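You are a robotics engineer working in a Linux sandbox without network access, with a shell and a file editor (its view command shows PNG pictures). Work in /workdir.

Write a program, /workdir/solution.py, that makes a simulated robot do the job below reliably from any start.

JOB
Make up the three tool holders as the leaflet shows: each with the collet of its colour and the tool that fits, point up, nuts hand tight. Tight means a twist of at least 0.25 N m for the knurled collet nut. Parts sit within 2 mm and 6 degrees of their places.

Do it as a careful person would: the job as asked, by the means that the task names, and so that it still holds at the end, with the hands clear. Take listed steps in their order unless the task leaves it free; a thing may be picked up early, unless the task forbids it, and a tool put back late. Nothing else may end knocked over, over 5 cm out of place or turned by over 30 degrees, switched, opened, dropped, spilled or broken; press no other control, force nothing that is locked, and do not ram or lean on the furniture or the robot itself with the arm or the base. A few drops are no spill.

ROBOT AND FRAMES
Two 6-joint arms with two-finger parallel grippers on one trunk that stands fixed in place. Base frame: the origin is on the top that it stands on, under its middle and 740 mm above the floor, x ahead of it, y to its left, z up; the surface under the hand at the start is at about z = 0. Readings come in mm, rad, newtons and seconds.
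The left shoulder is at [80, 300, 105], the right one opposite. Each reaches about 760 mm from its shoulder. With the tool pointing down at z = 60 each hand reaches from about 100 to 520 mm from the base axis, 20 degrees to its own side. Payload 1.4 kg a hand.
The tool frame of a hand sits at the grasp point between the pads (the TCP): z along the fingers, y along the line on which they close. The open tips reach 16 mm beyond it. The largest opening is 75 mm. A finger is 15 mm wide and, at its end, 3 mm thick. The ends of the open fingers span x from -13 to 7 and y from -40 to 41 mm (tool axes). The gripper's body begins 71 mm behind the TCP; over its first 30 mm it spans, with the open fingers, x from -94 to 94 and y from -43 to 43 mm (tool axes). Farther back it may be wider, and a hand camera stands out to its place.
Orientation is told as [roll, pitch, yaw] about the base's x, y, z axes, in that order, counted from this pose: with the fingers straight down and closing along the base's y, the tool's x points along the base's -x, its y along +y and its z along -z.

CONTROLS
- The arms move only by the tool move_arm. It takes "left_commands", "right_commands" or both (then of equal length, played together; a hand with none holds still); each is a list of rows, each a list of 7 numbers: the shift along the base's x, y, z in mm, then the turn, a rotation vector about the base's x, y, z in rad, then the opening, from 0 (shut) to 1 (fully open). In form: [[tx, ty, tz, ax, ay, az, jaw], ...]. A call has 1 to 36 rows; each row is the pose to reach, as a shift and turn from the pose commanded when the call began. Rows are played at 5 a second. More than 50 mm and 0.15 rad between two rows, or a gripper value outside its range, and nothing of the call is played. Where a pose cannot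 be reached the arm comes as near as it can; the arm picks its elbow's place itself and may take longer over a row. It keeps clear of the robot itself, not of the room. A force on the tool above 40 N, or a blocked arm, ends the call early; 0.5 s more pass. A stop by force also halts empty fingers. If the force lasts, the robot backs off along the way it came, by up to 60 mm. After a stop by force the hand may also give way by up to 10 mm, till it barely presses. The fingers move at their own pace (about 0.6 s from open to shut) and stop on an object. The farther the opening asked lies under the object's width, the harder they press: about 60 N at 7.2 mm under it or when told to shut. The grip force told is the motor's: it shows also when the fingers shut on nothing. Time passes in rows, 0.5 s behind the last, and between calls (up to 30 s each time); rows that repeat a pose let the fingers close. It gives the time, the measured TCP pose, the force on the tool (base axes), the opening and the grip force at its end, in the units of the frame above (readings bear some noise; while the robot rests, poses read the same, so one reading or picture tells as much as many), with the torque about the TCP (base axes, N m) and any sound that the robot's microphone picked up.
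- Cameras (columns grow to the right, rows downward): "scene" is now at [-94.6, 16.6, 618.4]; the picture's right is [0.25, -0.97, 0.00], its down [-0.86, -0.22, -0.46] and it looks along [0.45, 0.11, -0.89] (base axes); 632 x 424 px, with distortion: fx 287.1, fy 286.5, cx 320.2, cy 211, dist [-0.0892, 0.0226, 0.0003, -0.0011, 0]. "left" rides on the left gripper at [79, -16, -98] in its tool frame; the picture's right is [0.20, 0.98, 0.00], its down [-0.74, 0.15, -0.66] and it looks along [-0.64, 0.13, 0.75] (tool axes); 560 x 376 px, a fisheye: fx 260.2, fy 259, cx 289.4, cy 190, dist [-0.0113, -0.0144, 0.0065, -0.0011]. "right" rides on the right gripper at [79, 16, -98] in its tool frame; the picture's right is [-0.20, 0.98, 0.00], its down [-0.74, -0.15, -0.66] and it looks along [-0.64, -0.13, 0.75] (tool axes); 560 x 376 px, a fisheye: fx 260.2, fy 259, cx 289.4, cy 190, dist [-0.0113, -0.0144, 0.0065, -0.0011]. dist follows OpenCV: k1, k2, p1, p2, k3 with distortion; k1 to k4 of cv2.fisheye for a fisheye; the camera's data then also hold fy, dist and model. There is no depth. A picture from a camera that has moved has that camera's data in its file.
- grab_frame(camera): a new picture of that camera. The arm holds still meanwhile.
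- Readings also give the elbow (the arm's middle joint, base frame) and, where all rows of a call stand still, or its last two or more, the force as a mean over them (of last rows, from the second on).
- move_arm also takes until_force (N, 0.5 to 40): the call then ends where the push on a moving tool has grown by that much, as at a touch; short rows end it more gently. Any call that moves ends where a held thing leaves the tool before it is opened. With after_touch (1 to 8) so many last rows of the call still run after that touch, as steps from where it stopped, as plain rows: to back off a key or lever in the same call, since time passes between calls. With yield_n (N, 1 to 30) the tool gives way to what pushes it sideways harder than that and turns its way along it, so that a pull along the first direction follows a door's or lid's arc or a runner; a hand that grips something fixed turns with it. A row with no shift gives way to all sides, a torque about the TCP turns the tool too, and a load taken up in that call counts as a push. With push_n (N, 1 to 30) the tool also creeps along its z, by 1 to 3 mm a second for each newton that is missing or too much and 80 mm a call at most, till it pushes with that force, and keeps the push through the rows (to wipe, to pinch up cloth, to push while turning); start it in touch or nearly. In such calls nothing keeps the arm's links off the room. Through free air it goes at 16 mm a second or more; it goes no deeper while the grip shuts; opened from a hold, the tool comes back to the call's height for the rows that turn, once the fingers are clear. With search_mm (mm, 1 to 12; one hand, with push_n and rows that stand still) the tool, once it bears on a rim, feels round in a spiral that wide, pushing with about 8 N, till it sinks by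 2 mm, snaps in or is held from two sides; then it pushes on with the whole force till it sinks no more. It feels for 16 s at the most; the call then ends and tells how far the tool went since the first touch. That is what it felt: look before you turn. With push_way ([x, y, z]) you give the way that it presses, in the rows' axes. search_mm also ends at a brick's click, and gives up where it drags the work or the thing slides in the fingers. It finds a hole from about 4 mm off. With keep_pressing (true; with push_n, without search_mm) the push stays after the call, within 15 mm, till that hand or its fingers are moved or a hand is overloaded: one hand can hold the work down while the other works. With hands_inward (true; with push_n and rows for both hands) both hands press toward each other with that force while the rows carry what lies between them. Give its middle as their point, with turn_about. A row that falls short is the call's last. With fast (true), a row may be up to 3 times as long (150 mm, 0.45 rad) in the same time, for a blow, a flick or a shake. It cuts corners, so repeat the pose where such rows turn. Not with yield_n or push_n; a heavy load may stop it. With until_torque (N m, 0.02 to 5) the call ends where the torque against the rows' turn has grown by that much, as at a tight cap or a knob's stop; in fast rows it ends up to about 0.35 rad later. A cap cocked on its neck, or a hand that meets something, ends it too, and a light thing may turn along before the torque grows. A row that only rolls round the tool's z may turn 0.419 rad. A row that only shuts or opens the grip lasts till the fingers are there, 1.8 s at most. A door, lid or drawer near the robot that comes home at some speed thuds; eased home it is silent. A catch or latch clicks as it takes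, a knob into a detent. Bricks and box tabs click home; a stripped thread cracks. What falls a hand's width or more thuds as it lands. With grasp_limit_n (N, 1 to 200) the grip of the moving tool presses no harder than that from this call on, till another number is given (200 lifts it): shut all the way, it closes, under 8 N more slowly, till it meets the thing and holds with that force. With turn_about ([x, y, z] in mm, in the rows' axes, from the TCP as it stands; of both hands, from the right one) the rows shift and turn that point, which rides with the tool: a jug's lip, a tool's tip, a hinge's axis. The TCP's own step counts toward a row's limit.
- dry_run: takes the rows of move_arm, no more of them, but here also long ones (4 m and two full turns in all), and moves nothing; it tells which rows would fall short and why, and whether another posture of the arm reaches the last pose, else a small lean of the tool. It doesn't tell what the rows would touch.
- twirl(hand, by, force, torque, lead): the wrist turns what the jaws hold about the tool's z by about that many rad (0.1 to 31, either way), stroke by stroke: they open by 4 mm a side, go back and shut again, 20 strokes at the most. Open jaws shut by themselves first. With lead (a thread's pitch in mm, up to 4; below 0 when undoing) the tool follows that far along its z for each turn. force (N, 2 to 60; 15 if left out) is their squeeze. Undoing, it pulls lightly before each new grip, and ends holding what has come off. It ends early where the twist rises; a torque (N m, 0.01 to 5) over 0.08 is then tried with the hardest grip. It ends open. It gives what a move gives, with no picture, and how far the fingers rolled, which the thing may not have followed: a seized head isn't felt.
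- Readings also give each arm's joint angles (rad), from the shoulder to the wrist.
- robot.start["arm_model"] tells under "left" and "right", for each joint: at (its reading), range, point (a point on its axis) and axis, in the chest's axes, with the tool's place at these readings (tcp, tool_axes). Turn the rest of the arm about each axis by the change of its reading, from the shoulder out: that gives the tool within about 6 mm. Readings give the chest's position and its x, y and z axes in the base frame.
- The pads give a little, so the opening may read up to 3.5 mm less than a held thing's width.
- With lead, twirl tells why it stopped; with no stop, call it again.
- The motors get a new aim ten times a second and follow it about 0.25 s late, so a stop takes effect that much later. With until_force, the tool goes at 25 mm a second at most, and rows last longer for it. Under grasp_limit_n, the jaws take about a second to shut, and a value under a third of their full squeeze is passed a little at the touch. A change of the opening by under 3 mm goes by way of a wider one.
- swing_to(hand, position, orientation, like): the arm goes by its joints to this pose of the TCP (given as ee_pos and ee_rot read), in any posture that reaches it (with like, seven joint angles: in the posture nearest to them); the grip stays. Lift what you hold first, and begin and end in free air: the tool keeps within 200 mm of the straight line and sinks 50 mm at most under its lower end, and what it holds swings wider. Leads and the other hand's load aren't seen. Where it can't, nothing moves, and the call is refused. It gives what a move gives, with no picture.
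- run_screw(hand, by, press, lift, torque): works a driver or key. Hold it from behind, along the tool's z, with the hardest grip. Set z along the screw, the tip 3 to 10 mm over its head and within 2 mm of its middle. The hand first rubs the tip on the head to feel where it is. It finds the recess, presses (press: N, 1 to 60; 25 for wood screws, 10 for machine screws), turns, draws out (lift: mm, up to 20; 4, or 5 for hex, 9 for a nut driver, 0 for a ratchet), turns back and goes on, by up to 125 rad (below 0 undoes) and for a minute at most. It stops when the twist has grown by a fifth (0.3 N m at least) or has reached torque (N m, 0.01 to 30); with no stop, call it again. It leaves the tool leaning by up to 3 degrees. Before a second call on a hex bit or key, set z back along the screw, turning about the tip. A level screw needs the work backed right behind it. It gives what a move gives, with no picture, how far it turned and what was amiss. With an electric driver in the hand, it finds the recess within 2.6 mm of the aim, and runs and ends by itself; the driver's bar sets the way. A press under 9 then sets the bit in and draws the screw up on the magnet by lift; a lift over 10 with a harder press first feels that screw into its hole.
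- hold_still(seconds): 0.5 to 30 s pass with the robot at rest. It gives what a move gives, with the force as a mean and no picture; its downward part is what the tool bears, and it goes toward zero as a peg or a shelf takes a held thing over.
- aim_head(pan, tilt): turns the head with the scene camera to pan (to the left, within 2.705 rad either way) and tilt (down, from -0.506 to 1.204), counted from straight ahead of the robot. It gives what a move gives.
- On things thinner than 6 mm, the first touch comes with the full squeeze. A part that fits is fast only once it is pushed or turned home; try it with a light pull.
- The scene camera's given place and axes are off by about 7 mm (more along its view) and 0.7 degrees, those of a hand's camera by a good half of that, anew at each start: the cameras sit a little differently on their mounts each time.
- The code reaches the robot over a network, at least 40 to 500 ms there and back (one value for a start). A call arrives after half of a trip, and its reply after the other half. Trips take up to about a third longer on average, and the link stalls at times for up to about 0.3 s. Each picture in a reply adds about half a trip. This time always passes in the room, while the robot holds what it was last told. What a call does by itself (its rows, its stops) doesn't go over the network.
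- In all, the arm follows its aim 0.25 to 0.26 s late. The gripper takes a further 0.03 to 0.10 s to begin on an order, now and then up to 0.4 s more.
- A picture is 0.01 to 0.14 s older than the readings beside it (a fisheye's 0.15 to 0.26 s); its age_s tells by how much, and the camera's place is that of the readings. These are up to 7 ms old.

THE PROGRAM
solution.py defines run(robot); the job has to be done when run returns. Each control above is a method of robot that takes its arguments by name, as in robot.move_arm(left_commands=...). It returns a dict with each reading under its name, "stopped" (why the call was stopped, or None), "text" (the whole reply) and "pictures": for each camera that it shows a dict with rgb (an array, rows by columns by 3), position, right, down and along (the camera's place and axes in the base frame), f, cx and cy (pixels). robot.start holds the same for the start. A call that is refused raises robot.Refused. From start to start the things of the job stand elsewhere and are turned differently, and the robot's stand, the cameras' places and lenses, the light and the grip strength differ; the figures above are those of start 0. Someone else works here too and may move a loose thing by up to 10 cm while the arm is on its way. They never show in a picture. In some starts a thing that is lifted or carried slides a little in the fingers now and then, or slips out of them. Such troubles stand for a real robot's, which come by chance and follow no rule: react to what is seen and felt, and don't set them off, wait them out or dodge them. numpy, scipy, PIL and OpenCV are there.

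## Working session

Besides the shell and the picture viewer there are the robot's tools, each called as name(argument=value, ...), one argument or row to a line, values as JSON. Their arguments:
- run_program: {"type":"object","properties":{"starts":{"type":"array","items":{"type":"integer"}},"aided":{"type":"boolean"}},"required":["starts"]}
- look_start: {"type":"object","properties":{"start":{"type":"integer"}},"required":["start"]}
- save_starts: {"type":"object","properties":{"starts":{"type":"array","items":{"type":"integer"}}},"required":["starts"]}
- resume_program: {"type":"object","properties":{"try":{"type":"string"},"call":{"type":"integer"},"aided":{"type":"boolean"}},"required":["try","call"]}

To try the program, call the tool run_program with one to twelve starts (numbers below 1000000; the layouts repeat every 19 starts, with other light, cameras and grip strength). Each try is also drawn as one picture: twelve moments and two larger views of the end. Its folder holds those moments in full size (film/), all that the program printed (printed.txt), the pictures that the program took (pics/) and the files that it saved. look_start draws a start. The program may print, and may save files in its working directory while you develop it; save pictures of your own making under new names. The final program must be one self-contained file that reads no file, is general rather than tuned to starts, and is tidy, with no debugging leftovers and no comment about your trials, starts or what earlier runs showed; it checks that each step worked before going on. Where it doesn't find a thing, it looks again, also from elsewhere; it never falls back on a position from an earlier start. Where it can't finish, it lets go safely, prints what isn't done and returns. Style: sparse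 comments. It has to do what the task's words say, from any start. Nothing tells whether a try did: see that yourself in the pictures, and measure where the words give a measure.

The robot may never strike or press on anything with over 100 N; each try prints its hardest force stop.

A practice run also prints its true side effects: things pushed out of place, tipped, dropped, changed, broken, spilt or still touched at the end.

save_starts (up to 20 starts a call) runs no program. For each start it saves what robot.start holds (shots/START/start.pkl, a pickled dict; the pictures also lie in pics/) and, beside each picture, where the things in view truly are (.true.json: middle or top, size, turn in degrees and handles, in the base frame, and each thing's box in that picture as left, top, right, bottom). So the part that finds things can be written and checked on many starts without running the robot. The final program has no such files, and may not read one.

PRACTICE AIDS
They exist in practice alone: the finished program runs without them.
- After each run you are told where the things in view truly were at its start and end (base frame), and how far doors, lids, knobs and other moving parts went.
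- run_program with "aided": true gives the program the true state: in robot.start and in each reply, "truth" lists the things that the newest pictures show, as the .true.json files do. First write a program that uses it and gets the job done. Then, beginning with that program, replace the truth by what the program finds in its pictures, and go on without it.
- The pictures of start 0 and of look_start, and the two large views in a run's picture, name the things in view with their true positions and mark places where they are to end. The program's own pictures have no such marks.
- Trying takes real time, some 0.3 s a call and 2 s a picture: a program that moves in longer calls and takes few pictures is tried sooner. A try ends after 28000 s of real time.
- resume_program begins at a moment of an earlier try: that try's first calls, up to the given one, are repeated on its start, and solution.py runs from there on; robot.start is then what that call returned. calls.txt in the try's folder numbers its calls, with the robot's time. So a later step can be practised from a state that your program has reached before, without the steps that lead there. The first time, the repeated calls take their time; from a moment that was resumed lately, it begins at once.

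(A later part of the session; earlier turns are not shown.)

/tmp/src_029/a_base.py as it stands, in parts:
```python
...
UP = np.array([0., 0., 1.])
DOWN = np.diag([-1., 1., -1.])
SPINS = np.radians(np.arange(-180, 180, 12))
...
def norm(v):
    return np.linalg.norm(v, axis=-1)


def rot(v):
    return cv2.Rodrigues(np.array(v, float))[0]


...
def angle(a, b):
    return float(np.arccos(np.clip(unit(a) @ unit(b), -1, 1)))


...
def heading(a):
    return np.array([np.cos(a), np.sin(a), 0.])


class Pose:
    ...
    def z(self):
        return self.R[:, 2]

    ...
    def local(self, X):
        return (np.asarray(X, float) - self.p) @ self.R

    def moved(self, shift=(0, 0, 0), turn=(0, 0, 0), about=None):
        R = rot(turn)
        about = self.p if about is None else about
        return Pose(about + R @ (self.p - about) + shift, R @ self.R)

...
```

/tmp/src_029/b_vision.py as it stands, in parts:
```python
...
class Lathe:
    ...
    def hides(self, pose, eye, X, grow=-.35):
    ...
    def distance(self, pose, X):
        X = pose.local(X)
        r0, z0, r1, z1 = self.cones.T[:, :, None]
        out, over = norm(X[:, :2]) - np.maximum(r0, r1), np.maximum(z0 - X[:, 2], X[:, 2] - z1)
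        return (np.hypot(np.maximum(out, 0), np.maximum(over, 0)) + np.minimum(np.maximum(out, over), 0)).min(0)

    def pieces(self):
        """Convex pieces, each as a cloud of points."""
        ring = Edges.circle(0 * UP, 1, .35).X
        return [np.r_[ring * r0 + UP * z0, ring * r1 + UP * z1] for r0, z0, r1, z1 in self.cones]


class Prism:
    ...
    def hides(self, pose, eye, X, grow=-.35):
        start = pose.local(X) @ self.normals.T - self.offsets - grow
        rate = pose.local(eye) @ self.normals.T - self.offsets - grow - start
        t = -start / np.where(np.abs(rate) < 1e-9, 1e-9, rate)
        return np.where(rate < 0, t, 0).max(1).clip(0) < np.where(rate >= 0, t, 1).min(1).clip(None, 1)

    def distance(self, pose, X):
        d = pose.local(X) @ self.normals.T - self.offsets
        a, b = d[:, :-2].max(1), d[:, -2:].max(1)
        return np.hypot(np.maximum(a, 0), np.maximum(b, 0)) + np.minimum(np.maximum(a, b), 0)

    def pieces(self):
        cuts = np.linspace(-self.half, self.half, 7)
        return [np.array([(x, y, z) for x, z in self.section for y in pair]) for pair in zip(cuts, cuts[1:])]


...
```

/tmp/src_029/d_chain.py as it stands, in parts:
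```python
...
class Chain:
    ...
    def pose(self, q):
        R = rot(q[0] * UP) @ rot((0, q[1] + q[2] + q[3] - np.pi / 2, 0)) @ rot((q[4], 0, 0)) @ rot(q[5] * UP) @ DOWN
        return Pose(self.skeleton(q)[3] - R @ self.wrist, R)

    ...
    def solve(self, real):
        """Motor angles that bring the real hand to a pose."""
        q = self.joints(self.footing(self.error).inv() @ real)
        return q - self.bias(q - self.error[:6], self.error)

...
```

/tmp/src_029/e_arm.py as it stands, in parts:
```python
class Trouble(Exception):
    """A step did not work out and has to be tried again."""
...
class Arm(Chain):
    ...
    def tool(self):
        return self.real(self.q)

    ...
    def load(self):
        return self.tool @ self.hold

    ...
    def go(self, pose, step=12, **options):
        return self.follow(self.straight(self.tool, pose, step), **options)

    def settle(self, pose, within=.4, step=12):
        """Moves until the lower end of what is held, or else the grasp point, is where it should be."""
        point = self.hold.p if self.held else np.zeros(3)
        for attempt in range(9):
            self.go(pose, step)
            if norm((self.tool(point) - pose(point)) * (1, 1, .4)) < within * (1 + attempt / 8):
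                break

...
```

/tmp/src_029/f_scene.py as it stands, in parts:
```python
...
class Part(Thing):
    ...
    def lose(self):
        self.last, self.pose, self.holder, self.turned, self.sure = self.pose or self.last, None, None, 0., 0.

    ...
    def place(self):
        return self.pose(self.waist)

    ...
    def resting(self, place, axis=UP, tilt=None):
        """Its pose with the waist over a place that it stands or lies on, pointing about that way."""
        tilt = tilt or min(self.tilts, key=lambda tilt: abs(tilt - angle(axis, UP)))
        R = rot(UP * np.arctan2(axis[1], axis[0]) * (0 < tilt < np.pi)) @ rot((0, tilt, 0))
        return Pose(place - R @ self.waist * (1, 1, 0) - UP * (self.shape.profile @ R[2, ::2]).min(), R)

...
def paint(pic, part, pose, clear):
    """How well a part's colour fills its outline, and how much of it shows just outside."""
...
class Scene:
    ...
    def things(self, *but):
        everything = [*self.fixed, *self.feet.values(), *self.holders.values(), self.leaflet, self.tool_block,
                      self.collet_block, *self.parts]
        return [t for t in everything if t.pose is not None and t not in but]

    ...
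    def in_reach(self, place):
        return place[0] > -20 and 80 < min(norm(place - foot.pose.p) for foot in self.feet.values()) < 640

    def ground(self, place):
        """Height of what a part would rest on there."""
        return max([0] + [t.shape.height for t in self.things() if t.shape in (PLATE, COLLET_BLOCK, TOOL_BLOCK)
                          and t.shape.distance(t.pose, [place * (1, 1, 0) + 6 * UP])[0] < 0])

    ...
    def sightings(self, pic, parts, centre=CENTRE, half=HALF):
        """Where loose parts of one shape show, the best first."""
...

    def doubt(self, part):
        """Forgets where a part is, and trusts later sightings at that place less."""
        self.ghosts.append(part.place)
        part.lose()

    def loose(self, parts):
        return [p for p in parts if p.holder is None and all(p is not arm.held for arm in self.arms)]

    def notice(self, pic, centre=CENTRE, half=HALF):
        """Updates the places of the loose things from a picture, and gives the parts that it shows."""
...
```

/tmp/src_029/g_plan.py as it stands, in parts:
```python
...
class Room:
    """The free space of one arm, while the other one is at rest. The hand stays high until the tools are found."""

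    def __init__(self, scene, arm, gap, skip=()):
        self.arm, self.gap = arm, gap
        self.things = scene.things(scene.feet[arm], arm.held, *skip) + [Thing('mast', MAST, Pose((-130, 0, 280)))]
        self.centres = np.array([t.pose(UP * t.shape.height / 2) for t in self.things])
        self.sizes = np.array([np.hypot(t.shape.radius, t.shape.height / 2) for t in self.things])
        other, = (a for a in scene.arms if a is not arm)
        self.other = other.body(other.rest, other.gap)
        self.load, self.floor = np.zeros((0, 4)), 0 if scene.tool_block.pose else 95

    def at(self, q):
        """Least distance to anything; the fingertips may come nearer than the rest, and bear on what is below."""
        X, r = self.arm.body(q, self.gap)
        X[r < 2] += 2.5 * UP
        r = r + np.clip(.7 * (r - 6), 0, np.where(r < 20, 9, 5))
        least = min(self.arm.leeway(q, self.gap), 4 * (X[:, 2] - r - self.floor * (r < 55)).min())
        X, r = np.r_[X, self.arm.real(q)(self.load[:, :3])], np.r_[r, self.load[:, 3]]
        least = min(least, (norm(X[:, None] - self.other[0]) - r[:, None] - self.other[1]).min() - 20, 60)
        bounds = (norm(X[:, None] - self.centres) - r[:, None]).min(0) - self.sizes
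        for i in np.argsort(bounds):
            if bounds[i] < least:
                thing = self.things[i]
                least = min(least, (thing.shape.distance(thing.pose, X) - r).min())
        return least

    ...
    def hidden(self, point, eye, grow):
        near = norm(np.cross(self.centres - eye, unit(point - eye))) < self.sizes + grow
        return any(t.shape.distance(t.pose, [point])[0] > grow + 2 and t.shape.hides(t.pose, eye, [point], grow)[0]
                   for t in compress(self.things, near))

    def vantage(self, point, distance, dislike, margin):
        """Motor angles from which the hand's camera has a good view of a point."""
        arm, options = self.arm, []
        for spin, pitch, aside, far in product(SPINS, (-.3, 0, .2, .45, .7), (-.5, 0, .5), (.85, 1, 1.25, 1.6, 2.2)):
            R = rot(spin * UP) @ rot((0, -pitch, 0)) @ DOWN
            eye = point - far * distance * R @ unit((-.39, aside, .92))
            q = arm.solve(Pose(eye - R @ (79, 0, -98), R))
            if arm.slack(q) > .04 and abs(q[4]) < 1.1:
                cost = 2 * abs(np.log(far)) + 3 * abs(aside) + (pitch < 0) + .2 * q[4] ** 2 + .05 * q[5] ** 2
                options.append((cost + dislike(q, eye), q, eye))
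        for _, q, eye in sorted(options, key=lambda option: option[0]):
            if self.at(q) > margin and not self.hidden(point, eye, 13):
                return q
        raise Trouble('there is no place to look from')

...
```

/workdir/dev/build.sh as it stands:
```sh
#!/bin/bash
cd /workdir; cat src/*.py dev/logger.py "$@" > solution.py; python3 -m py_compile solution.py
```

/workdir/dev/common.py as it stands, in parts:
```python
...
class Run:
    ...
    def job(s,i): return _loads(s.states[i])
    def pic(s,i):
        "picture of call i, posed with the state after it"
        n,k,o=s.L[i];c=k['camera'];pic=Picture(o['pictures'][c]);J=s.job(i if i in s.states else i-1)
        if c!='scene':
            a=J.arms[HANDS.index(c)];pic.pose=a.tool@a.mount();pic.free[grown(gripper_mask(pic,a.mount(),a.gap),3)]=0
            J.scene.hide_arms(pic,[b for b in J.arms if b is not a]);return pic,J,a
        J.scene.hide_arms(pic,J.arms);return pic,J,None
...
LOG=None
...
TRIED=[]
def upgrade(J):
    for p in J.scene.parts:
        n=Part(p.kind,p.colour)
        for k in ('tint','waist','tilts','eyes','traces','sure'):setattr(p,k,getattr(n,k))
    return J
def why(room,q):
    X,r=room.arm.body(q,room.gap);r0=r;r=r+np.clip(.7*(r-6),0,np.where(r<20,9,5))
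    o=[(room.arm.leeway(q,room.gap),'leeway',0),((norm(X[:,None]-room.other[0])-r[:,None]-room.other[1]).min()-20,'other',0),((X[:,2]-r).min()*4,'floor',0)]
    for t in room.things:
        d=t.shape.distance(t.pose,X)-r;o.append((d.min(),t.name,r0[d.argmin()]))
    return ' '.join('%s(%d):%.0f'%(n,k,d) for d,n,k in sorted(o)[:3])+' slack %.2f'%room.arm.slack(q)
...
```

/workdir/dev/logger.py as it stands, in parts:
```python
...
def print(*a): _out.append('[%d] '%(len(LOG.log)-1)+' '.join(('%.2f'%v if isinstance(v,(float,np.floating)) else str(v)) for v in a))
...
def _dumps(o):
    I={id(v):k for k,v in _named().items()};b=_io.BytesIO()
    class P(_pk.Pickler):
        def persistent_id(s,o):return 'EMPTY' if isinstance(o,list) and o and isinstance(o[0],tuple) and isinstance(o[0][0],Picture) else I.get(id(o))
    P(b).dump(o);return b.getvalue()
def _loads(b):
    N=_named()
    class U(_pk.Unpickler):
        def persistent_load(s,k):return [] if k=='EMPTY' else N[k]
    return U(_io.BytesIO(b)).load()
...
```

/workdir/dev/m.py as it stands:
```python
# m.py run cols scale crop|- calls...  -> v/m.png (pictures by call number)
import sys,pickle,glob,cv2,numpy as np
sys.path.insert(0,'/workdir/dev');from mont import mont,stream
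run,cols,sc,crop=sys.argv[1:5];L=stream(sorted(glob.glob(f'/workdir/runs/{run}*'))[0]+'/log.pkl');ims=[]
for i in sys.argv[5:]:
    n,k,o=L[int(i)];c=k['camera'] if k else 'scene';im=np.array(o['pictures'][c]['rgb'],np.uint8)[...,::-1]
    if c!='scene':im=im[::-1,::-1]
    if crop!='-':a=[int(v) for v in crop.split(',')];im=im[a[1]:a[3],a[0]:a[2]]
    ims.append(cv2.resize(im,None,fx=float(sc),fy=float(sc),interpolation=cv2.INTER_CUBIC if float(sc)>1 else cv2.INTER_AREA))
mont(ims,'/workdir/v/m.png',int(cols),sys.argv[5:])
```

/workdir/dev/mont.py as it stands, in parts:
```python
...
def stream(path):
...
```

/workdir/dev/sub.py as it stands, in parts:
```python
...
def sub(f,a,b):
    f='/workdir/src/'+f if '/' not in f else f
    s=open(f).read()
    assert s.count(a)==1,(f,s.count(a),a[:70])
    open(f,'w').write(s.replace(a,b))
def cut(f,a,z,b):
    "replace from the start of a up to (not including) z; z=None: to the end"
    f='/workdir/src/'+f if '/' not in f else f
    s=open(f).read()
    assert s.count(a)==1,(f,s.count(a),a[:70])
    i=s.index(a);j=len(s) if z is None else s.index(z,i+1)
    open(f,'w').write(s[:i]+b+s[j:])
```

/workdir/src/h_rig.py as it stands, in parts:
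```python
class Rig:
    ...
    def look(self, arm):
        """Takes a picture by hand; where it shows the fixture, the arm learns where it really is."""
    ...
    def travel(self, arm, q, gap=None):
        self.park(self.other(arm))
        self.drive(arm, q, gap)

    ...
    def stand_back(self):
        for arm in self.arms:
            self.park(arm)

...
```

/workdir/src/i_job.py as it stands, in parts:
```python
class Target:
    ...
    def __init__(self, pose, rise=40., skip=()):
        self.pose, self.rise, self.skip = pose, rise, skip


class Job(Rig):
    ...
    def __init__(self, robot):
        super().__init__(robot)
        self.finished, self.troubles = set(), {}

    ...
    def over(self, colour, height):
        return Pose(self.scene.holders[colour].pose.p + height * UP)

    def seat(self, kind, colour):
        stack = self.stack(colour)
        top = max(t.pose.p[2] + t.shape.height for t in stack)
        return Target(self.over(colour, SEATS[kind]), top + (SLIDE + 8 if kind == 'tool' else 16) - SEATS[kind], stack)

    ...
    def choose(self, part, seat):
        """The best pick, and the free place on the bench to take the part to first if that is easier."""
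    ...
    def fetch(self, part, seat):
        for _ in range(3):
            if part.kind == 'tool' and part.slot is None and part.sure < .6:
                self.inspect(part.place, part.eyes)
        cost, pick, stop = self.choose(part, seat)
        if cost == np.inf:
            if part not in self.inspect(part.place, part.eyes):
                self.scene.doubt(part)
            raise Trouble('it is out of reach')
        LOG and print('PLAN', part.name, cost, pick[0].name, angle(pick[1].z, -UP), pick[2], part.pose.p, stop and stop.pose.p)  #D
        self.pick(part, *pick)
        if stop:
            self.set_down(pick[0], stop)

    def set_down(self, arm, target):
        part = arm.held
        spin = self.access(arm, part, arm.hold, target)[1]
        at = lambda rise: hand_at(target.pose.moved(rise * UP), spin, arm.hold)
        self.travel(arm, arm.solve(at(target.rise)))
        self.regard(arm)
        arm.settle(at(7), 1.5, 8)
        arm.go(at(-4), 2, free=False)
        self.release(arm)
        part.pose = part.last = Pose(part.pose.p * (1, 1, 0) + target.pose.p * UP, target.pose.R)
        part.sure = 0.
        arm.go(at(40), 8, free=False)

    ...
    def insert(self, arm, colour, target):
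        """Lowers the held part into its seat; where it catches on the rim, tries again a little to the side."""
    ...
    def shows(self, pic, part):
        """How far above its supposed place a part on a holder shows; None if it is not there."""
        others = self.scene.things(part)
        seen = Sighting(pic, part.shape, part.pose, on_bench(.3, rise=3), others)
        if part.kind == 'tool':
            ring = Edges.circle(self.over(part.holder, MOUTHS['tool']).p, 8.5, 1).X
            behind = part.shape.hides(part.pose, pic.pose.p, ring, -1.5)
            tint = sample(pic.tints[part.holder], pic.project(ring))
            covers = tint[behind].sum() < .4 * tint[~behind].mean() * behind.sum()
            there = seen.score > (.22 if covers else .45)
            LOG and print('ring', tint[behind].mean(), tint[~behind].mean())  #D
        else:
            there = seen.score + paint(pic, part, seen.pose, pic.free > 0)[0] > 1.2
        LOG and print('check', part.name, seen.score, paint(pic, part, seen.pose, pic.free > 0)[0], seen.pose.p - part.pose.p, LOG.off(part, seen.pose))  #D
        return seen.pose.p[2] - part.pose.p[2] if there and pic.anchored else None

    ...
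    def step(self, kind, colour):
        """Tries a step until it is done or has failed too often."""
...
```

```bash
cd /workdir; python3 - <<'E'
import sys;sys.path.insert(0,'dev')
from sub import *
sub('i_job.py','''pic.free > 0)[0] > 1.2
''','''pic.free > 0)[0] > dict(collet=1.2, nut=.9)[part.kind]
''')
E
dev/p 026_start140 222 236 | cut -c1-160; python3 dev/m.py 026_start140 1 1.2 - 231; cp v/m.png v/m1.png;  python3 dev/m.py 029_start266 3 1 - 113 124 135 146 157 174
```

```text
[222] look 0.67 623 [-1.5 -0.3 -1.5] [ 0.  -0.2  0.1]
[222] regard 0.55 [-0.04  0.01  0.01]  err [ 0.7 -0.3 -1. ] true [260, -150, 121] tilt 1
[222] hover (0, 0, 0) [  0.7   -0.42 103.  ] [ 1.2  7.  -2.3]
[223]   sank [ -0.87  -0.72 100.31] [-0.5 -0.2 -1.9]
[224]   sank [ 0.2  -0.48 97.51] [-0.5 -5.9 -0.7]
[225]   sank [ 0.9  -1.05 96.67] [-0.5 -2.7 -0.7]
[226]   sank [-0.76 -2.83 94.16] [-0.3  0.2  0.5]
[227]   sank [ 2.63 -1.26 84.9 ] [-0.9 -0.2  0.7]
[231] look 0.68 601 [-1.4 -0.4 -1.6] [-0.  -0.2  0. ]
[231] check collet yellow 0.53 0.42 [-0.05  0.06  1.29] err [-0.1  0.1  1.3] true [260, -150, 94] tilt 0
[232] glance 0.00 0 [0. 0. 0.] [0. 0. 0.]
[232] PLAN collet blue 0.01 right 0.20 1.47 [114.78  53.44   0.39] None
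[236] look 0.63 202 [-0.6 -0.2  0.2] [ 0.1  0.  -0.1]
```

View /workdir/v/m1.png

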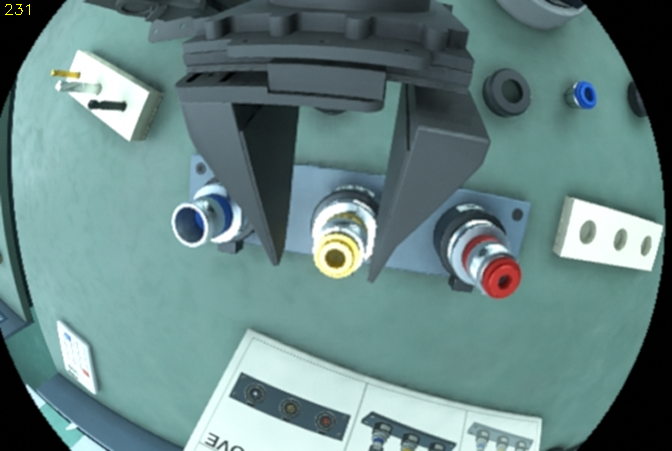

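View /workdir/v/m.png

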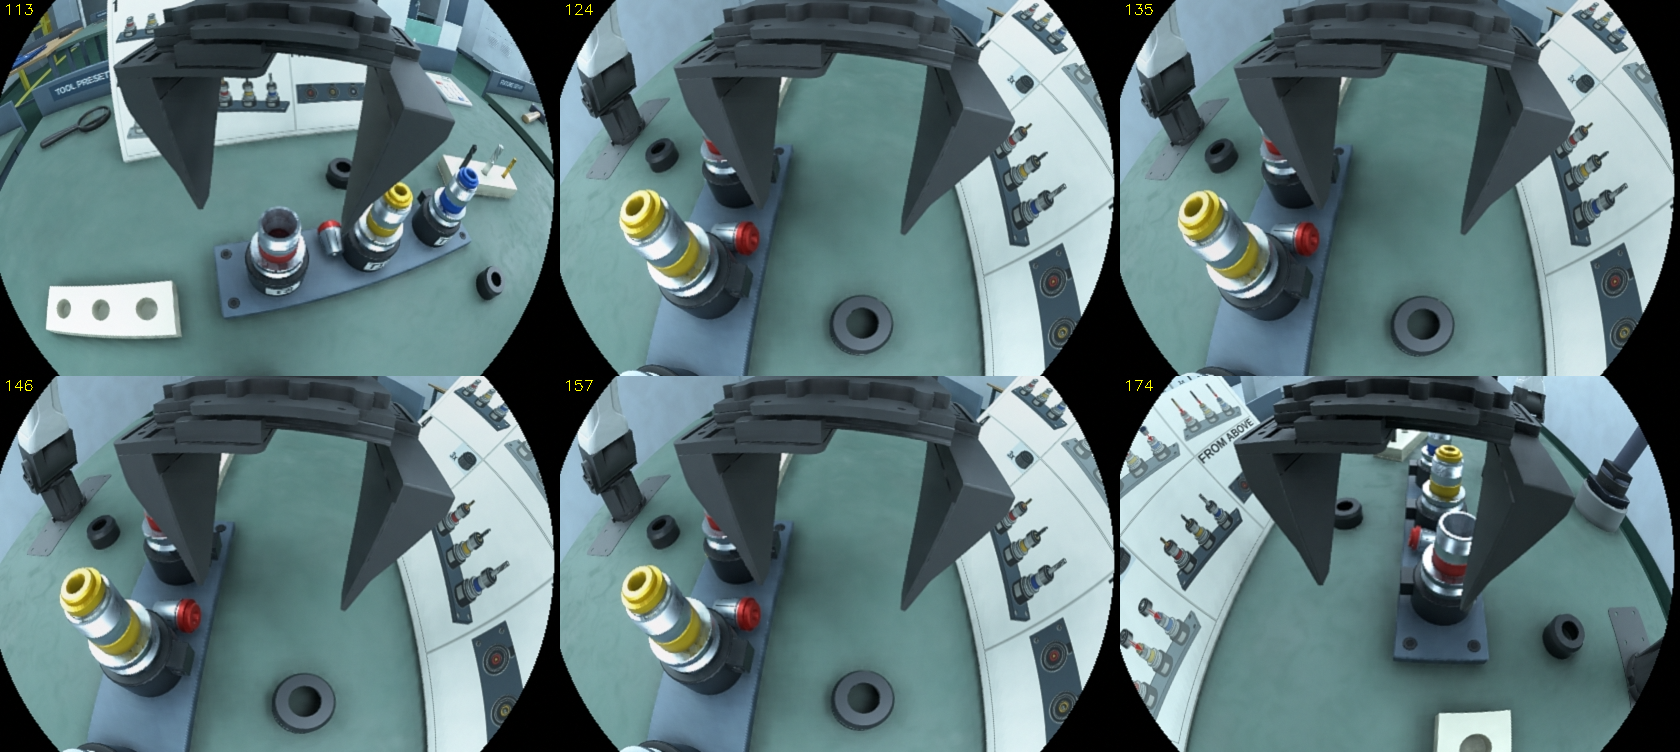

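```bash
cd /workdir; python3 - <<'E'
import sys;sys.path.insert(0,'dev')
from sub import *
sub('i_job.py','''            there = seen.score + paint(pic, part, seen.pose, pic.free > 0)[0] > dict(collet=1.2, nut=.9)[part.kind]
''','''            bore = part.kind == 'collet' and angle(pic.pose.p - part.place, UP) < .6  # has a floor of the same colour
            there = seen.score + paint(pic, part, seen.pose, pic.free > 0)[0] > (1.2 if bore else .9)
''')
sub('i_job.py','''                self.scene.doubt(part)
            raise Trouble('it is out of reach')
''','''                self.scene.doubt(part)
            elif part.kind != 'tool' and self.choose(part, seat)[0] == np.inf:
                self.shove(part)
            raise Trouble('it is out of reach')
''')
sub('i_job.py','''    def set_down(self, arm, target):
''','''    def shoves(self, part):
        """The cost, arm and poses of each push with shut fingers that would bring a part into the open."""
        rooms = [Room(self.scene, arm, 0, [part]) for arm in self.arms]
        for (start, end), spin, pitch in product(self.scene.ways_out(part), SPINS[::2], (.2, .55, .9)):
            R = rot(spin * UP) @ rot((0, -pitch, 0)) @ DOWN
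            poses = [Pose(tips - 16 * R[:, 2], R) for tips in (start + 40 * UP, *np.linspace(start, end, 5))]
            yield from ((room.cost(poses) + norm(end - start) / 100, room.arm, poses) for room in rooms)

    def shove(self, part):
        cost, arm, poses = min(self.shoves(part), key=lambda shove: shove[0], default=(np.inf, None, None))
        LOG and print('SHOVE', cost, arm and (arm.name, poses[1].p, poses[-1].p, poses[0].z))  #D
        if cost < np.inf:
            self.travel(arm, arm.solve(poses[0]), 0)
            self.look(arm)
            arm.settle(poses[0], 1.5)
            arm.settle(poses[1], 1.5, 8)
            arm.shunned.append(poses[0])
            part.pose = part.pose.moved(poses[-1].p - poses[1].p)
            try:
                arm.go(poses[-1], 3, free=False)
            finally:
                part.lose()
                arm.go(arm.tool.moved(40 * UP), 8, free=False)

    def set_down(self, arm, target):
''')
sub('f_scene.py','''    def doubt(self, part):
''','''    def ways_out(self, part):
        """From where to where the fingertips could go to push a part clear of everything."""
        middle, outline = part.pose(UP * part.shape.height / 2), part.pose(np.concatenate(part.shape.pieces()))
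        for way in map(heading, SPINS):
            track = middle + np.c_[0:130:5] * way
            room = np.min([t.shape.distance(t.pose, track) for t in self.things(part)], 0)
            steps = np.argmax(room > 40)
            if steps and room[:steps].min() > min(room[0], part.shape.radius) - 2 and self.in_reach(track[steps]):
                start = middle + way * (((outline - middle) @ way).min() - 11)
                start[2] = max(middle[2] - 4, self.ground(start) + 3)
                yield start, start + track[steps] - middle + 5 * way

    def doubt(self, part):
''')
E
cat > dev/t_shove.py <<'E'
exec(open('/workdir/dev/common.py').read())
import time
def show(J,p):
    t=time.time();W=list(J.scene.ways_out(p));A=sorted(J.shoves(p),key=lambda s:s[0])
    o='ways %d ok %d'%(len(W),sum(a[0]<np.inf for a in A))
    if A and A[0][0]<np.inf:
        c,a,P=A[0];room=Room(J.scene,a,0,[p]);o+=f' {c:.1f} {a.name} {P[1](16*UP).round()} {P[-1](16*UP).round()} z{P[0].z.round(1)} '+why(room,min((a.solve(x) for x in P),key=room.at))
    return o+' %.0fs'%(time.time()-t)
if __name__=='__main__':
  for r,i,k,c in(('029_start266',113,'collet','red'),('022_start1',95,'collet','yellow'),('022_start6',456,'nut','yellow')):
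    J=upgrade(Run(r).job(i));S=J.scene;p=S.collets[c] if k=='collet' else [n for n in S.loose(S.nuts) if n.last][0]
    print(r,p.place.round(),show(J,p))
E
python3 dev/t_shove.py
```

```text
Traceback (most recent call last):
  File "/workdir/dev/t_shove.py", line 12, in <module>
    print(r,p.place.round(),show(J,p))
            ^^^^^^^
  File "src/f_scene.py", line 29, in place
    return self.pose(self.waist)
           ~~~~~~~~~^^^^^^^^^^^^
TypeError: 'NoneType' object is not callable
```

```bash
cd /workdir; python3 - <<'E'
exec(open('/workdir/dev/common.py').read())
R=Run('029_start266')
for i in range(108,176):
    if R.L[i][0]=='grab_frame' and i in R.states:
        p=R.job(i).scene.collets['red'];print(i,R.L[i][1]['camera'],p.pose and (p.place.round(),p.pose.z.round(2),round(p.merit,2)),len(p.eyes),len(R.job(i).scene.ghosts))
for i in (113,124):
    pic,J,a=R.pic(i);B=R.job(i-1);p=B.scene.collets['red'];TRIED.clear();F=B.scene.sightings(pic,[p]);print(i,[(f.place.round(),f.merit) for f in F])
    for f in sorted(TRIED,key=lambda f:-f.merit)[:5]:print('  ',f.place.round(),f.pose.z.round(2),round(f.merit,2),f.why)
E
```

```text
108 left None 0 0
109 scene None 0 0
111 scene None 0 0
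113 left None 0 1
114 scene None 0 1
116 scene None 0 1
118 left None 0 1
119 scene None 0 1
121 left None 0 1
122 scene None 0 1
124 left None 0 2
125 scene None 0 2
127 scene None 0 2
129 left None 0 2
130 scene None 0 2
132 left None 0 2
133 scene None 0 2
135 left None 0 3
136 scene None 0 3
138 scene None 0 3
140 left None 0 3
141 scene None 0 3
143 left None 0 3
144 scene None 0 3
146 left None 0 4
147 scene None 0 4
149 scene None 0 4
151 left None 0 4
152 scene None 0 4
154 left None 0 4
155 scene None 0 4
157 left None 0 5
158 scene None 0 5
160 scene None 0 5
162 left None 0 5
163 scene None 0 5
165 left None 0 5
166 scene None 0 5
168 left None 0 5
169 scene None 0 5
171 left None 0 5
172 scene None 0 5
174 left None 0 6
175 scene None 0 6
113 [(array([338., 123.,  25.]), np.float64(1.3844591631935086))]
   [338. 123.  25.] [ 0.99 -0.03  0.13] 1.38 [ 0.53  0.86  0.9   9.05 28.96]
   [339. 124.  25.] [0.99 0.1  0.13] 1.25 [ 0.46  0.79  0.89  7.49 25.83]
   [346. 124.  25.] [0.87 0.47 0.13] 0.46 [ 0.27  0.2   0.9   4.79 16.54]
   [324. 129.  27.] [ 0. -0.  1.] 0.17 [ 0.41 -0.24  0.62 -0.08 33.29]
   [652. 214.  28.] [0. 0. 1.] 0.11 [ 0.    0.11  0.   -9.2   0.  ]
124 [(array([338., 124.,  24.]), np.float64(1.454250575575571))]
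   [338. 124.  24.] [ 0.99 -0.02  0.13] 1.45 [ 0.61  0.94  0.95 10.06 74.26]
   [338. 124.  24.] [ 0.99 -0.    0.13] 1.44 [ 0.61  0.93  0.95  9.67 73.44]
   [338. 124.  25.] [ 0.86 -0.5   0.13] 0.99 [ 0.28  0.81  0.94 13.88 38.12]
   [337. 124.  25.] [ 0.73 -0.67  0.13] 0.99 [ 0.32  0.77  0.94 13.78 43.02]
   [337. 122.  28.] [-0.  0.  1.] 0.93 [ 0.31  0.72  0.94  0.76 36.61]
```

```bash
cd /workdir; python3 - <<'E'
__name__='x';exec(open('/workdir/dev/t_shove.py').read())
R=Run('029_start266')
pic,J,a=R.pic(113);B=R.job(112);p=B.scene.collets['red'];B.scene.notice(pic);print(p.place,p.pose.z)
for arm in B.arms:
    room=Room(B.scene,arm,75)
    try:print(room.vantage(p.place,210,lambda q,e:0,25))
    except Trouble as e:
        print(e);print([(t.name,t.shape.distance(t.pose,[p.place])[0]) for t in room.things if t.shape.hides(t.pose,p.place+200*UP,[p.place],13)[0]])
print(show(B,p))
pickle.dump(_dumps(B),open('/tmp/b266.pkl','wb'))
E
```

```text
[338.48 123.27  25.46] [ 0.99 -0.03  0.13]
there is no place to look from
[('red holder', np.float64(40.41881740399904)), ('yellow holder', np.float64(15.941758876534312)), ('collet for the red holder', np.float64(-2.000000000000007))]
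there is no place to look from
[('red holder', np.float64(40.41881740399904)), ('yellow holder', np.float64(15.941758876534312)), ('collet for the red holder', np.float64(-2.000000000000007))]
ways 7 ok 0 2s
```

```bash
cd /workdir; python3 - <<'E'
import sys;sys.path.insert(0,'dev')
from sub import *
cut('g_plan.py','''        return any(t.shape.distance(t.pose, [point])[0] > grow + 2''','''
    def vantage''','''        apart = [(t, t.shape.distance(t.pose, [point])[0]) for t in compress(self.things, near)]
        return any(d > 6 and t.shape.hides(t.pose, eye, [point], min(grow, d / 2))[0] for t, d in apart)
''')
__name__='x';exec(open('/workdir/dev/t_shove.py').read())
B=_loads(pickle.load(open('/tmp/b266.pkl','rb')));p=B.scene.collets['red'];print(B.scene.fixture.p,B.over('red',0).p)
for arm in B.arms:
    room=Room(B.scene,arm,75)
    try:print(room.vantage(p.place,210,lambda q,e:0,25))
    except Trouble as e:print(e)
for s,e in B.scene.ways_out(p):
    o=[]
    for arm,spin,pitch in product(B.arms,SPINS,(0,.2,.55,.9,1.1)):
        room=Room(B.scene,arm,0,[p]);R=rot(spin*UP)@rot((0,-pitch,0))@DOWN
        qs=[arm.solve(Pose(t-16*R[:,2],R)) for t in (s+40*UP,*np.linspace(s,e,5))]
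        if min(map(arm.slack,qs))>.04:
            v=[room.at(q) for q in qs];o.append((min(v),arm.name,round(spin,1),pitch,np.round(v),why(room,qs[np.argmin(v)])))
    o.sort(key=lambda x:-x[0]);print(s.round(),e.round());[print('    ',*x[1:]) for x in o[:3]]
E
```

```text
[312.7   86.83  -0.  ] [311.3  186.82   0.  ]
[-0.3   0.61  1.05  0.1  -0.7  -1.84]
there is no place to look from
[298. 124.  20.] [368. 124.  20.]
     left 0.6 0 [  5. -11.  -6.   3.   2.  -1.] collet for the yellow holder(18):-11 red holder(18):-9 yellow holder(18):-8 slack 0.58
     left 1.3 0.2 [  1. -13. -11.  -4.   1.   9.] collet for the yellow holder(18):-13 yellow holder(13):-12 red holder(13):-11 slack 0.21
     left 0.8 0 [  4. -14.  -9.  -2.   5.   7.] red holder(13):-14 collet for the yellow holder(18):-7 yellow holder(18):-5 slack 0.59
[298. 117.  20.] [372. 133.  20.]
     left 0.8 0 [  1. -11.  -8.  -2.   2.   3.] collet for the yellow holder(18):-11 red holder(18):-10 yellow holder(13):-10 slack 0.58
     left -1.5 0.55 [  4. -13. -15. -16. -16.  -6.] red holder(18):-16 yellow holder(12):-5 collet for the yellow holder(13):-2 slack 0.82
     left -0.2 0.55 [  4. -16. -12. -14. -14.  -7.] yellow holder(12):-16 collet for the yellow holder(12):-14 plate(1):4 slack 0.63
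[300. 111.  20.] [373. 144.  20.]
     left 0.8 0 [ -5. -16.  -7.  -2.  -2.  -1.] yellow holder(13):-16 collet for the yellow holder(18):-15 red holder(18):-10 slack 0.58
     left -1.3 0.55 [ -1. -14. -14. -15. -17. -12.] red holder(18):-17 plate(1):4 collet for the yellow holder(18):14 slack 0.82
     left -1.0 0.55 [  0. -12. -17. -16. -14. -12.] red holder(18):-17 yellow holder(12):-16 collet for the yellow holder(12):-14 slack 0.70
[303. 106.  20.] [376. 159.  20.]
     left 1.0 0 [ -8. -18. -10.  -7.  -1.   8.] yellow holder(13):-18 collet for the yellow holder(13):-14 red holder(13):-12 slack 0.51
     left -1.0 0.55 [ -4. -16. -16. -17. -18. -16.] red holder(18):-18 plate(1):4 lug(7):7 slack 0.81
     left -0.8 0.55 [ -5. -18. -17. -18. -17. -15.] red holder(18):-18 collet for the yellow holder(18):3 yellow holder(12):4 slack 0.71
[308. 102.  20.] [378. 180.  20.]
     left 1.3 0 [-10. -17. -13. -10.  -5.  10.] yellow holder(2):-17 red holder(13):-14 collet for the yellow holder(13):-13 slack 0.29
     left -1.5 0.55 [-10. -18. -14. -19. -16.   6.] red holder(18):-19 plate(1):4 lug(7):10 slack 0.81
     left -1.3 0.55 [ -9. -16. -13. -19. -19.  -2.] red holder(18):-19 plate(1):4 lug(7):10 slack 0.83
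[356. 111.  20.] [251. 158.  20.]
     left -0.2 0 [ 18.   7. -12. -14.  -8. -10.] collet for the yellow holder(18):-14 yellow holder(18):-10 red holder(18):-4 slack 0.56
     left -0.6 0.2 [  9. -12. -15. -13. -10.   1.] collet for the yellow holder(18):-15 yellow holder(18):-9 plate(1):6 slack 0.73
     left -0.4 0.9 [ -1. -16. -12.   2.   2. -15.] red holder(18):-16 yellow holder(18):-12 collet for the yellow holder(18):-11 slack 0.39
[357. 117.  20.] [254. 139.  20.]
     left 1.3 0.2 [ 13.  -2.  -6. -14. -11.  -2.] red holder(12):-14 yellow holder(13):-7 collet for the yellow holder(18):-7 slack 0.23
     left 1.0 0.2 [ 15.  -4.  -5. -14. -10.  -6.] red holder(12):-14 collet for the yellow holder(18):-12 yellow holder(13):-9 slack 0.45
     left 0.2 0 [ 23.   3.  -1. -15.  -9. -13.] collet for the yellow holder(18):-15 yellow holder(18):-10 red holder(18):-4 slack 0.57
```

```bash
cd /workdir; python3 - <<'E'
import sys;sys.path.insert(0,'dev')
from sub import *
cut('f_scene.py','''    def ways_out(self, part):''','''    def doubt(self, part):''','''    def ways_out(self, part):
        """From where to where the fingertips could push a part, and the room that it would have then."""
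        middle, outline = part.pose(UP * part.shape.height / 2), part.pose(np.concatenate(part.shape.pieces()))
        for way, length in product(map(heading, SPINS), (32, 50, 75)):
            track = np.linspace(middle, middle + length * way, 12)
            room = np.min([t.shape.distance(t.pose, track) for t in self.things(part)], 0)
            if room.min() > min(room[0], part.shape.radius) - 2:
                start = middle + way * (((outline - middle) @ way).min() - 10)
                start[2] = max(middle[2] - 3, self.ground(start) + 3)
                for aside in np.c_[[0, -5, 5]] * np.cross(way, UP):
                    yield start + aside, start + aside + (length + 6) * way, min(room[-1], 45) - norm(aside)

''')
cut('i_job.py','''        for (start, end), spin, pitch in product(''','''
    def shove(self''','''        for (start, end, free), spin, pitch in product(self.scene.ways_out(part), SPINS[::2], (.1, .5, .9)):
            R = rot(spin * UP) @ rot((0, -pitch, 0)) @ DOWN
            poses = [Pose(tips - 16 * R[:, 2], R) for tips in (start + 40 * UP, *np.linspace(start, end, 4))]
            yield from ((room.cost(poses) - free / 10, room.arm, poses) for room in rooms)
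''')
__name__='x';exec(open('/workdir/dev/t_shove.py').read())
B=_loads(pickle.load(open('/tmp/b266.pkl','rb')));p=B.scene.collets['red'];print(show(B,p))
for r,i,k,c in(('022_start1',95,'collet','yellow'),('022_start6',456,'nut','yellow')):
    J=upgrade(Run(r).job(i));S=J.scene;p=S.collets[c] if k=='collet' else [n for n in S.loose(S.nuts) if n.last][0]
    print(r,p.place.round(),show(J,p))
E
```

```text
ways 102 ok 0 27s
022_start1 [360.  29.  14.] ways 141 ok 402 -2.5 left [368.   9.   9.] [360.  89.   9.] z[ 0.1 -0.1 -1. ] lug(7):4 collet for the blue holder(5):6 red holder(24):9 slack 0.31 42s
022_start6 [ 162. -249.   10.] ways 186 ok 6 -1.2 right [ 151. -220.    8.] [ 170. -253.    8.] z[-0.   0.1 -1. ] leeway(0):2 floor(0):29 yellow holder(18):33 slack 0.42 25s
```

```bash
cd /workdir; python3 - <<'E'
import sys;sys.path.insert(0,'dev')
from sub import *
sub('g_plan.py','''    def __init__(self, scene, arm, gap, skip=()):
        self.arm, self.gap = arm, gap
''','''    def __init__(self, scene, arm, gap, skip=(), caution=.7):
        self.arm, self.gap, self.caution = arm, gap, caution
''')
sub('g_plan.py','np.clip(.7 * (r - 6)','np.clip(self.caution * (r - 6)')
sub('i_job.py','Room(self.scene, arm, 0, [part])','Room(self.scene, arm, 0, [part], 0)')
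__name__='x';exec(open('/workdir/dev/t_shove.py').read())
B=_loads(pickle.load(open('/tmp/b266.pkl','rb')));p=B.scene.collets['red'];print(show(B,p))
E
cat > dev/t_shove2.py <<'E'
__name__='x';exec(open('/workdir/dev/t_shove.py').read())
B=_loads(pickle.load(open('/tmp/b266.pkl','rb')));S=B.scene;p=S.collets['red'];rng=np.random.default_rng(int(sys.argv[1]));n=0
while n<12:
    x=S.fixture((rng.uniform(-65,65),rng.uniform(-170,170),0));z=S.ground(x)
    p.pose=p.resting(x+z*UP,heading(rng.uniform(0,7)))
    X=p.pose(np.concatenate(p.shape.pieces()))
    if min(t.shape.distance(t.pose,X).min() for t in S.things(p))<-.3 or S.ground(p.pose(19*UP))!=z:continue
    n+=1;c=B.choose(p,B.seat('collet','red'))[0]
    print(S.fixture.local(p.place).round(),p.pose.z.round(1),'%.1f'%c,show(B,p) if c==np.inf else '',flush=True)
E
cd dev; python3 t_shove2.py 0 > /tmp/a0 & python3 t_shove2.py 1 > /tmp/a1; wait; cat /tmp/a0 /tmp/a1
```

```text
ways 102 ok 3 1.2 left [357. 116.  21.] [322. 132.  21.] z[ 0.1  0.1 -1. ] red holder(18):-4 collet for the yellow holder(18):-1 yellow holder(18):0 slack 0.61 26s
[-63. 107.  13.] [1.  0.1 0.1] 3.0 
[ 15. -40.  25.] [0.8 0.6 0.1] inf ways 120 ok 36 0.7 right [291.  34.  21.] [328.  42.  21.] z[ 0.8  0.2 -0.6] blue holder(18):-3 collet for the blue holder(18):-2 yellow holder(12):2 slack 0.74 45s
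[63. 63. 13.] [-0.2 -1.   0.1] 4.9 
[ 24. -38.  25.] [0.6 0.8 0.1] inf ways 111 ok 0 32s
[ 12. -55.  25.] [-0.9  0.4  0.1] inf ways 102 ok 23 1.0 right [364.  22.  21.] [327.  30.  21.] z[ 0.1  0.1 -1. ] collet for the yellow holder(18):-5 yellow holder(18):-2 collet for the blue holder(18):-0 slack 0.33 29s
[-54. 113.  13.] [ 0.7 -0.7  0.1] 5.3 
[-39. 150.  25.] [-0.8  0.5  0.1] 2.1 
[-51.  44.  13.] [1.  0.2 0.1] 3.6 
[ -8. 155.  25.] [-0.9 -0.3  0.1] 2.5 
[-10.  41.  25.] [0.8 0.6 0.1] inf ways 129 ok 112 -2.7 left [321. 133.  21.] [247. 100.  21.] z[ 0.8 -0.2 -0.6] red holder(18):1 plate(1):3 floor(0):5 slack 0.31 34s
[-60.  79.  13.] [-0.4 -0.9  0.1] 3.7 
[-61.  75.  13.] [1.  0.1 0.1] 2.8 
[ 58. -64.  13.] [-1.   0.2  0.1] 2.5 
[60. 76. 13.] [-0.8 -0.6  0.1] 4.1 
[-57.  48.  13.] [ 0.9 -0.3  0.1] 3.4 
[  60. -119.   13.] [-1.  -0.2  0.1] 3.0 
[ 51. -26.  13.] [-0.5 -0.8  0.1] inf ways 102 ok 184 -2.1 right [366.  41.   9.] [391. 118.   9.] z[-0.1  0.5 -0.9] blue holder(18):-1 collet for the blue holder(18):2 collet for the yellow holder(18):6 slack 0.45 26s
[-62.  59.  13.] [1.  0.1 0.1] 2.6 
[29. 52. 25.] [-1.   0.1  0.1] 3.0 
[ 64. -87.  13.] [-0.2  1.   0.1] 5.2 
[-55. -82.  13.] [ 0.6 -0.8  0.1] 3.7 
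[  26. -126.   25.] [-0.9  0.5  0.1] inf ways 144 ok 463 -3.1 left [326. -61.  21.] [400. -28.  21.] z[ 0.  -0.1 -1. ] collet for the blue holder(18):5 blue holder(18):5 plate(1):8 slack 0.29 51s
[-10.  56.  25.] [-1.  -0.   0.1] inf ways 114 ok 47 0.7 left [285. 155.  21.] [320. 140.  21.] z[ 0.8  0.2 -0.6] collet for the yellow holder(18):1 yellow holder(18):2 plate(1):3 slack 0.48 27s
[-24. -64.  25.] [-0.6 -0.8  0.1] inf ways 126 ok 234 -2.6 left [324.  31.  21.] [243.  31.  21.] z[ 0.8 -0.2 -0.6] collet for the yellow holder(18):-0 yellow holder(18):-0 plate(1):3 slack 0.60 38s
```

```bash
cd /workdir; cat > dev/state.py <<'E'
# state.py run call  -> /tmp/state.py to be added to a build
import sys,glob,pickle,base64
from mont import stream
ex,st=stream(sorted(glob.glob(f'/workdir/runs/{sys.argv[1]}*'))[0]+'/extra.pkl')
open('/tmp/state.py','w').write('_STATE=%r\n'%base64.b64encode(st[int(sys.argv[2])]))
E
python3 dev/state.py 029_start266 108; cat > /tmp/x.py <<'E'
def resumed(job):
    job.step('collet','red');print(job.finished);job.stand_back()
E
dev/build.sh /tmp/state.py /tmp/x.py; sed -n 106,110p runs/029_start266/calls.txt
```

```text
106 162.8 s grab_frame
107 166.4 s move_arm
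108 166.5 s grab_frame
109 166.8 s grab_frame
110 172.6 s move_arm
```

resume_program(
  try="029_start266",
  call=108,
  aided=true,
)

```text
start 266: the program ran to its end; ended at 818 s after 186 calls; force stops 0; side effects: none; picture: runs/031_start266/film.png
truly, at the start (base frame, mm): red-ringed collet middle [178.0, 63.0, 17.0], turned 145.0 degrees; thin end mill middle [344.0, -225.0, 37.0], turned -109.0 degrees; yellow-ringed collet middle [199.0, 171.0, 17.0], turned -92.0 degrees; spotting drill middle [380.0, -120.0, 41.0], turned -109.0 degrees; blue-ringed collet middle [209.0, 451.0, 17.0], turned 116.0 degrees; thick end mill middle [362.0, -172.0, 46.0], turned -109.0 degrees; knurled collet nut middle [186.0, 238.0, 11.0], turned -74.0 degrees; knurled collet nut middle [424.0, 83.0, 11.0], turned -154.0 degrees; knurled collet nut middle [205.0, -57.0, 11.0], turned -43.0 degrees; tool block middle [362.0, -172.0, 13.0], turned -109.0 degrees; collet block middle [285.0, 390.0, 9.0], turned -90.0 degrees; leaflet middle [618.0, 186.0, 133.0], turned -90.0 degrees; calculator middle [670.0, -380.0, 10.0], turned -102.0 degrees; magnifying glass middle [670.0, 560.0, 9.0], turned -70.0 degrees
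truly, at the end (base frame, mm): red-ringed collet middle [326.0, 137.0, 23.0], turned -93.0 degrees; thin end mill middle [344.0, -225.0, 37.0], turned -109.0 degrees; yellow-ringed collet middle [310.0, 100.0, 94.0], turned -109.0 degrees; spotting drill middle [380.0, -120.0, 41.0], turned -109.0 degrees; blue-ringed collet middle [310.0, 0.0, 94.0], turned 26.0 degrees; thick end mill middle [362.0, -172.0, 46.0], turned -109.0 degrees; knurled collet nut middle [186.0, 238.0, 11.0], turned -74.0 degrees; knurled collet nut middle [424.0, 83.0, 11.0], turned -154.0 degrees; knurled collet nut middle [205.0, -57.0, 11.0], turned -43.0 degrees; valve body middle [70.0, -925.0, 10.0], turned -86.0 degrees; locating pin middle [203.0, -925.0, 23.0], turned -90.0 degrees; heel post middle [257.0, -925.0, 31.0], turned -90.0 degrees; locating pin middle [203.0, -985.0, 23.0], turned -90.0 degrees; collet block middle [285.0, 390.0, 9.0], turned -90.0 degrees; pin stand middle [230.0, -985.0, 9.0], turned -90.0 degrees; locating pin middle [257.0, -985.0, 23.0], turned -90.0 degrees
```

```bash
cd /workdir; cat runs/031_start266/log.txt | cut -c1-170 | grep -v glance | head -70
```

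```text
[5] look 0.77 802 [ 0.6  0.1 -0.4] [-0.1 -0.  -0. ]
[5] TROUBLE collet red it is out of reach
[14] look 0.65 334 [-0.5 -0.1 -0.5] [-0.   0.1  0.2]
[14] TROUBLE collet red it is out of reach
[23] look 0.66 341 [-0.8  0.1 -0.4] [-0.1  0.1  0.2]
[23] TROUBLE collet red it is out of reach
[32] look 0.64 325 [-0.6  0.1 -0.2] [-0.1  0.   0.2]
[32] TROUBLE collet red it is out of reach
[41] look 0.65 335 [-0.5 -0.1 -0.3] [-0.   0.1  0.1]
[41] TROUBLE collet red it is out of reach
[50] look 0.65 337 [-0.5 -0.2 -0.2] [-0.   0.1  0.1]
[53] look 0.73 428 [ 0.4 -0.4 -0.4] [ 0.  -0.1  0.1]
[56] look 0.61 157 [0.3 0.3 0.1] [-0.1 -0.1 -0. ]
[59] look 0.69 559 [ 0.1  0.4 -0.1] [-0.   0.1  0. ]
[59] TROUBLE collet red it is out of reach
[64] look 0.52 464 [ 0.1 -0.5  0.1] [-0.1  0.  -0.1]
[67] look 0.53 468 [ 0.2 -0.3  0.2] [-0.1 -0.   0. ]
[70] look 0.63 582 [0.6 1.  0.1] [0.1 0.1 0.1]
[73] look 0.52 462 [-0.5 -1.   0.6] [-0.1 -0.1 -0.2]
[76] look 0.66 361 [-0.7 -1.5 -0.1] [-0.1  0.   0. ]
[79] look 0.74 427 [ 0.4 -0.4 -0.4] [ 0.1 -0.1 -0.1]
[82] look 0.62 160 [ 0.1  0.4 -0. ] [-0.  -0.1  0. ]
[85] look 0.70 566 [-0.   0.4 -0.2] [-0.   0.2 -0. ]
[85] TROUBLE collet red it is out of reach
[90] look 0.53 468 [ 0.3 -0.  -0.1] [-0.1  0.1  0. ]
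[93] look 0.53 473 [ 0.4 -0.  -0.2] [-0.1  0.1  0.1]
[96] look 0.62 575 [0.7 0.8 0.1] [0.2 0.  0.1]
[99] look 0.54 476 [-0.9 -0.2 -0.7] [ 0.3  0.1 -0.6]
[102] look 0.68 379 [-0.7 -1.3 -0.2] [-0.1  0.1 -0.1]
[105] look 0.74 437 [ 0.6 -0.4 -0.2] [-0.  -0.2  0.1]
[108] look 0.61 161 [ 0.3  0.4 -0.3] [-0. -0.  0.]
[111] look 0.70 565 [ 0.5  0.6 -0.2] [-0.1 -0.   0.1]
[111] TROUBLE collet red it is out of reach
[116] look 0.54 477 [-0.1  0.   0.1] [-0.1  0.1  0. ]
[119] look 0.53 473 [-0.   0.   0.1] [-0.1  0.1  0. ]
[122] look 0.63 584 [0.5 0.7 0.3] [0.1 0.1 0.1]
[125] look 0.55 491 [-0.2 -0.7  0.5] [-0.  -0.  -0.2]
[128] look 0.68 367 [-0.8 -1.2 -0.1] [-0.1  0.1 -0.1]
[131] look 0.74 435 [ 0.4 -0.4 -0.4] [ 0.1 -0.1  0.1]
[134] look 0.60 155 [0.2 0.6 0.1] [ 0.  -0.   0.2]
[137] look 0.70 566 [-0.   0.5  0. ] [0.  0.1 0.1]
[140] look 0.80 152 [-0.3  0.5 -0.6] [0.2 0.2 0. ]
[145] look 0.69 387 [-0.1  1.1 -1.5] [-0.2 -0.2 -0. ]
[148] look 0.65 321 [-2.4  2.3 -1.1] [-0.2  0.5  0.2]
[151] look 0.65 355 [ 1.   0.3 -0.5] [ 0.2 -0.1 -0.1]
[154] look 0.69 170 [-0.  -0.1 -0.3] [-0.1  0.  -0.1]
[158] look 0.76 191 [ 0.4  0.2 -0. ] [ 0.  -0.   0.2]
[161] look 0.77 133 [-1.1  0.7 -0.4] [ 0.2  0.1 -0.2]
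[165] look 0.75 296 [1.6 0.3 0.5] [ 0.1 -0.4 -0.4]
[169] look 0.00 0 [0. 0. 0.] [0. 0. 0.]
[172] look 0.00 0 [0. 0. 0.] [0. 0. 0.]
[176] look 0.00 0 [0. 0. 0.] [0. 0. 0.]
[179] look 0.00 0 [0. 0. 0.] [0. 0. 0.]
[182] look 0.00 0 [0. 0. 0.] [0. 0. 0.]
[185] look 0.00 0 [0. 0. 0.] [0. 0. 0.]
[185] TROUBLE collet red the collet for the red holder is nowhere to be seen
[185] {('collet', 'blue'), ('collet', 'yellow')}
[186] wall 939.17 rss 197 cpu 375.26 {'grab_frame': (123, 321), 'move_arm': (63, 244)}
```

```bash
cd /workdir; python3 - <<'E'
__name__='x';exec(open('/workdir/dev/t_shove.py').read())
R=Run('031_start266')
for i in (5,14):
  pic,J,a=R.pic(i);B=R.job(i-1);p=B.scene.collets['red'];B.scene.notice(pic);print(p.place,p.pose.z)
  for arm in B.arms:
    room=Room(B.scene,arm,75)
    try:print(room.vantage(p.place,210,lambda q,e:0,25))
    except Trouble as e:
        print(e);print([(t.name,d) for t in room.things if (d:=t.shape.distance(t.pose,[p.place])[0]) and t.shape.hides(t.pose,p.place+200*UP,[p.place],min(13,d/2))[0]])
E
```

```text
[337.8  123.94  25.44] [ 0.98 -0.12  0.13]
there is no place to look from
[('red holder', np.float64(39.539083368658666)), ('yellow holder', np.float64(16.098010692047257)), ('collet for the red holder', np.float64(-2.000000000000032))]
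there is no place to look from
[('red holder', np.float64(39.539083368658666)), ('yellow holder', np.float64(16.098010692047257)), ('collet for the red holder', np.float64(-2.000000000000032))]
[338.83 124.74  26.08] [ 0.99 -0.08  0.13]
there is no place to look from
[('red holder', np.float64(39.21075711515874)), ('yellow holder', np.float64(17.340853497367892)), ('collet for the red holder', np.float64(-2.0000000000000107))]
there is no place to look from
[('red holder', np.float64(39.21075711515874)), ('yellow holder', np.float64(17.340853497367892)), ('collet for the red holder', np.float64(-2.0000000000000107))]
```

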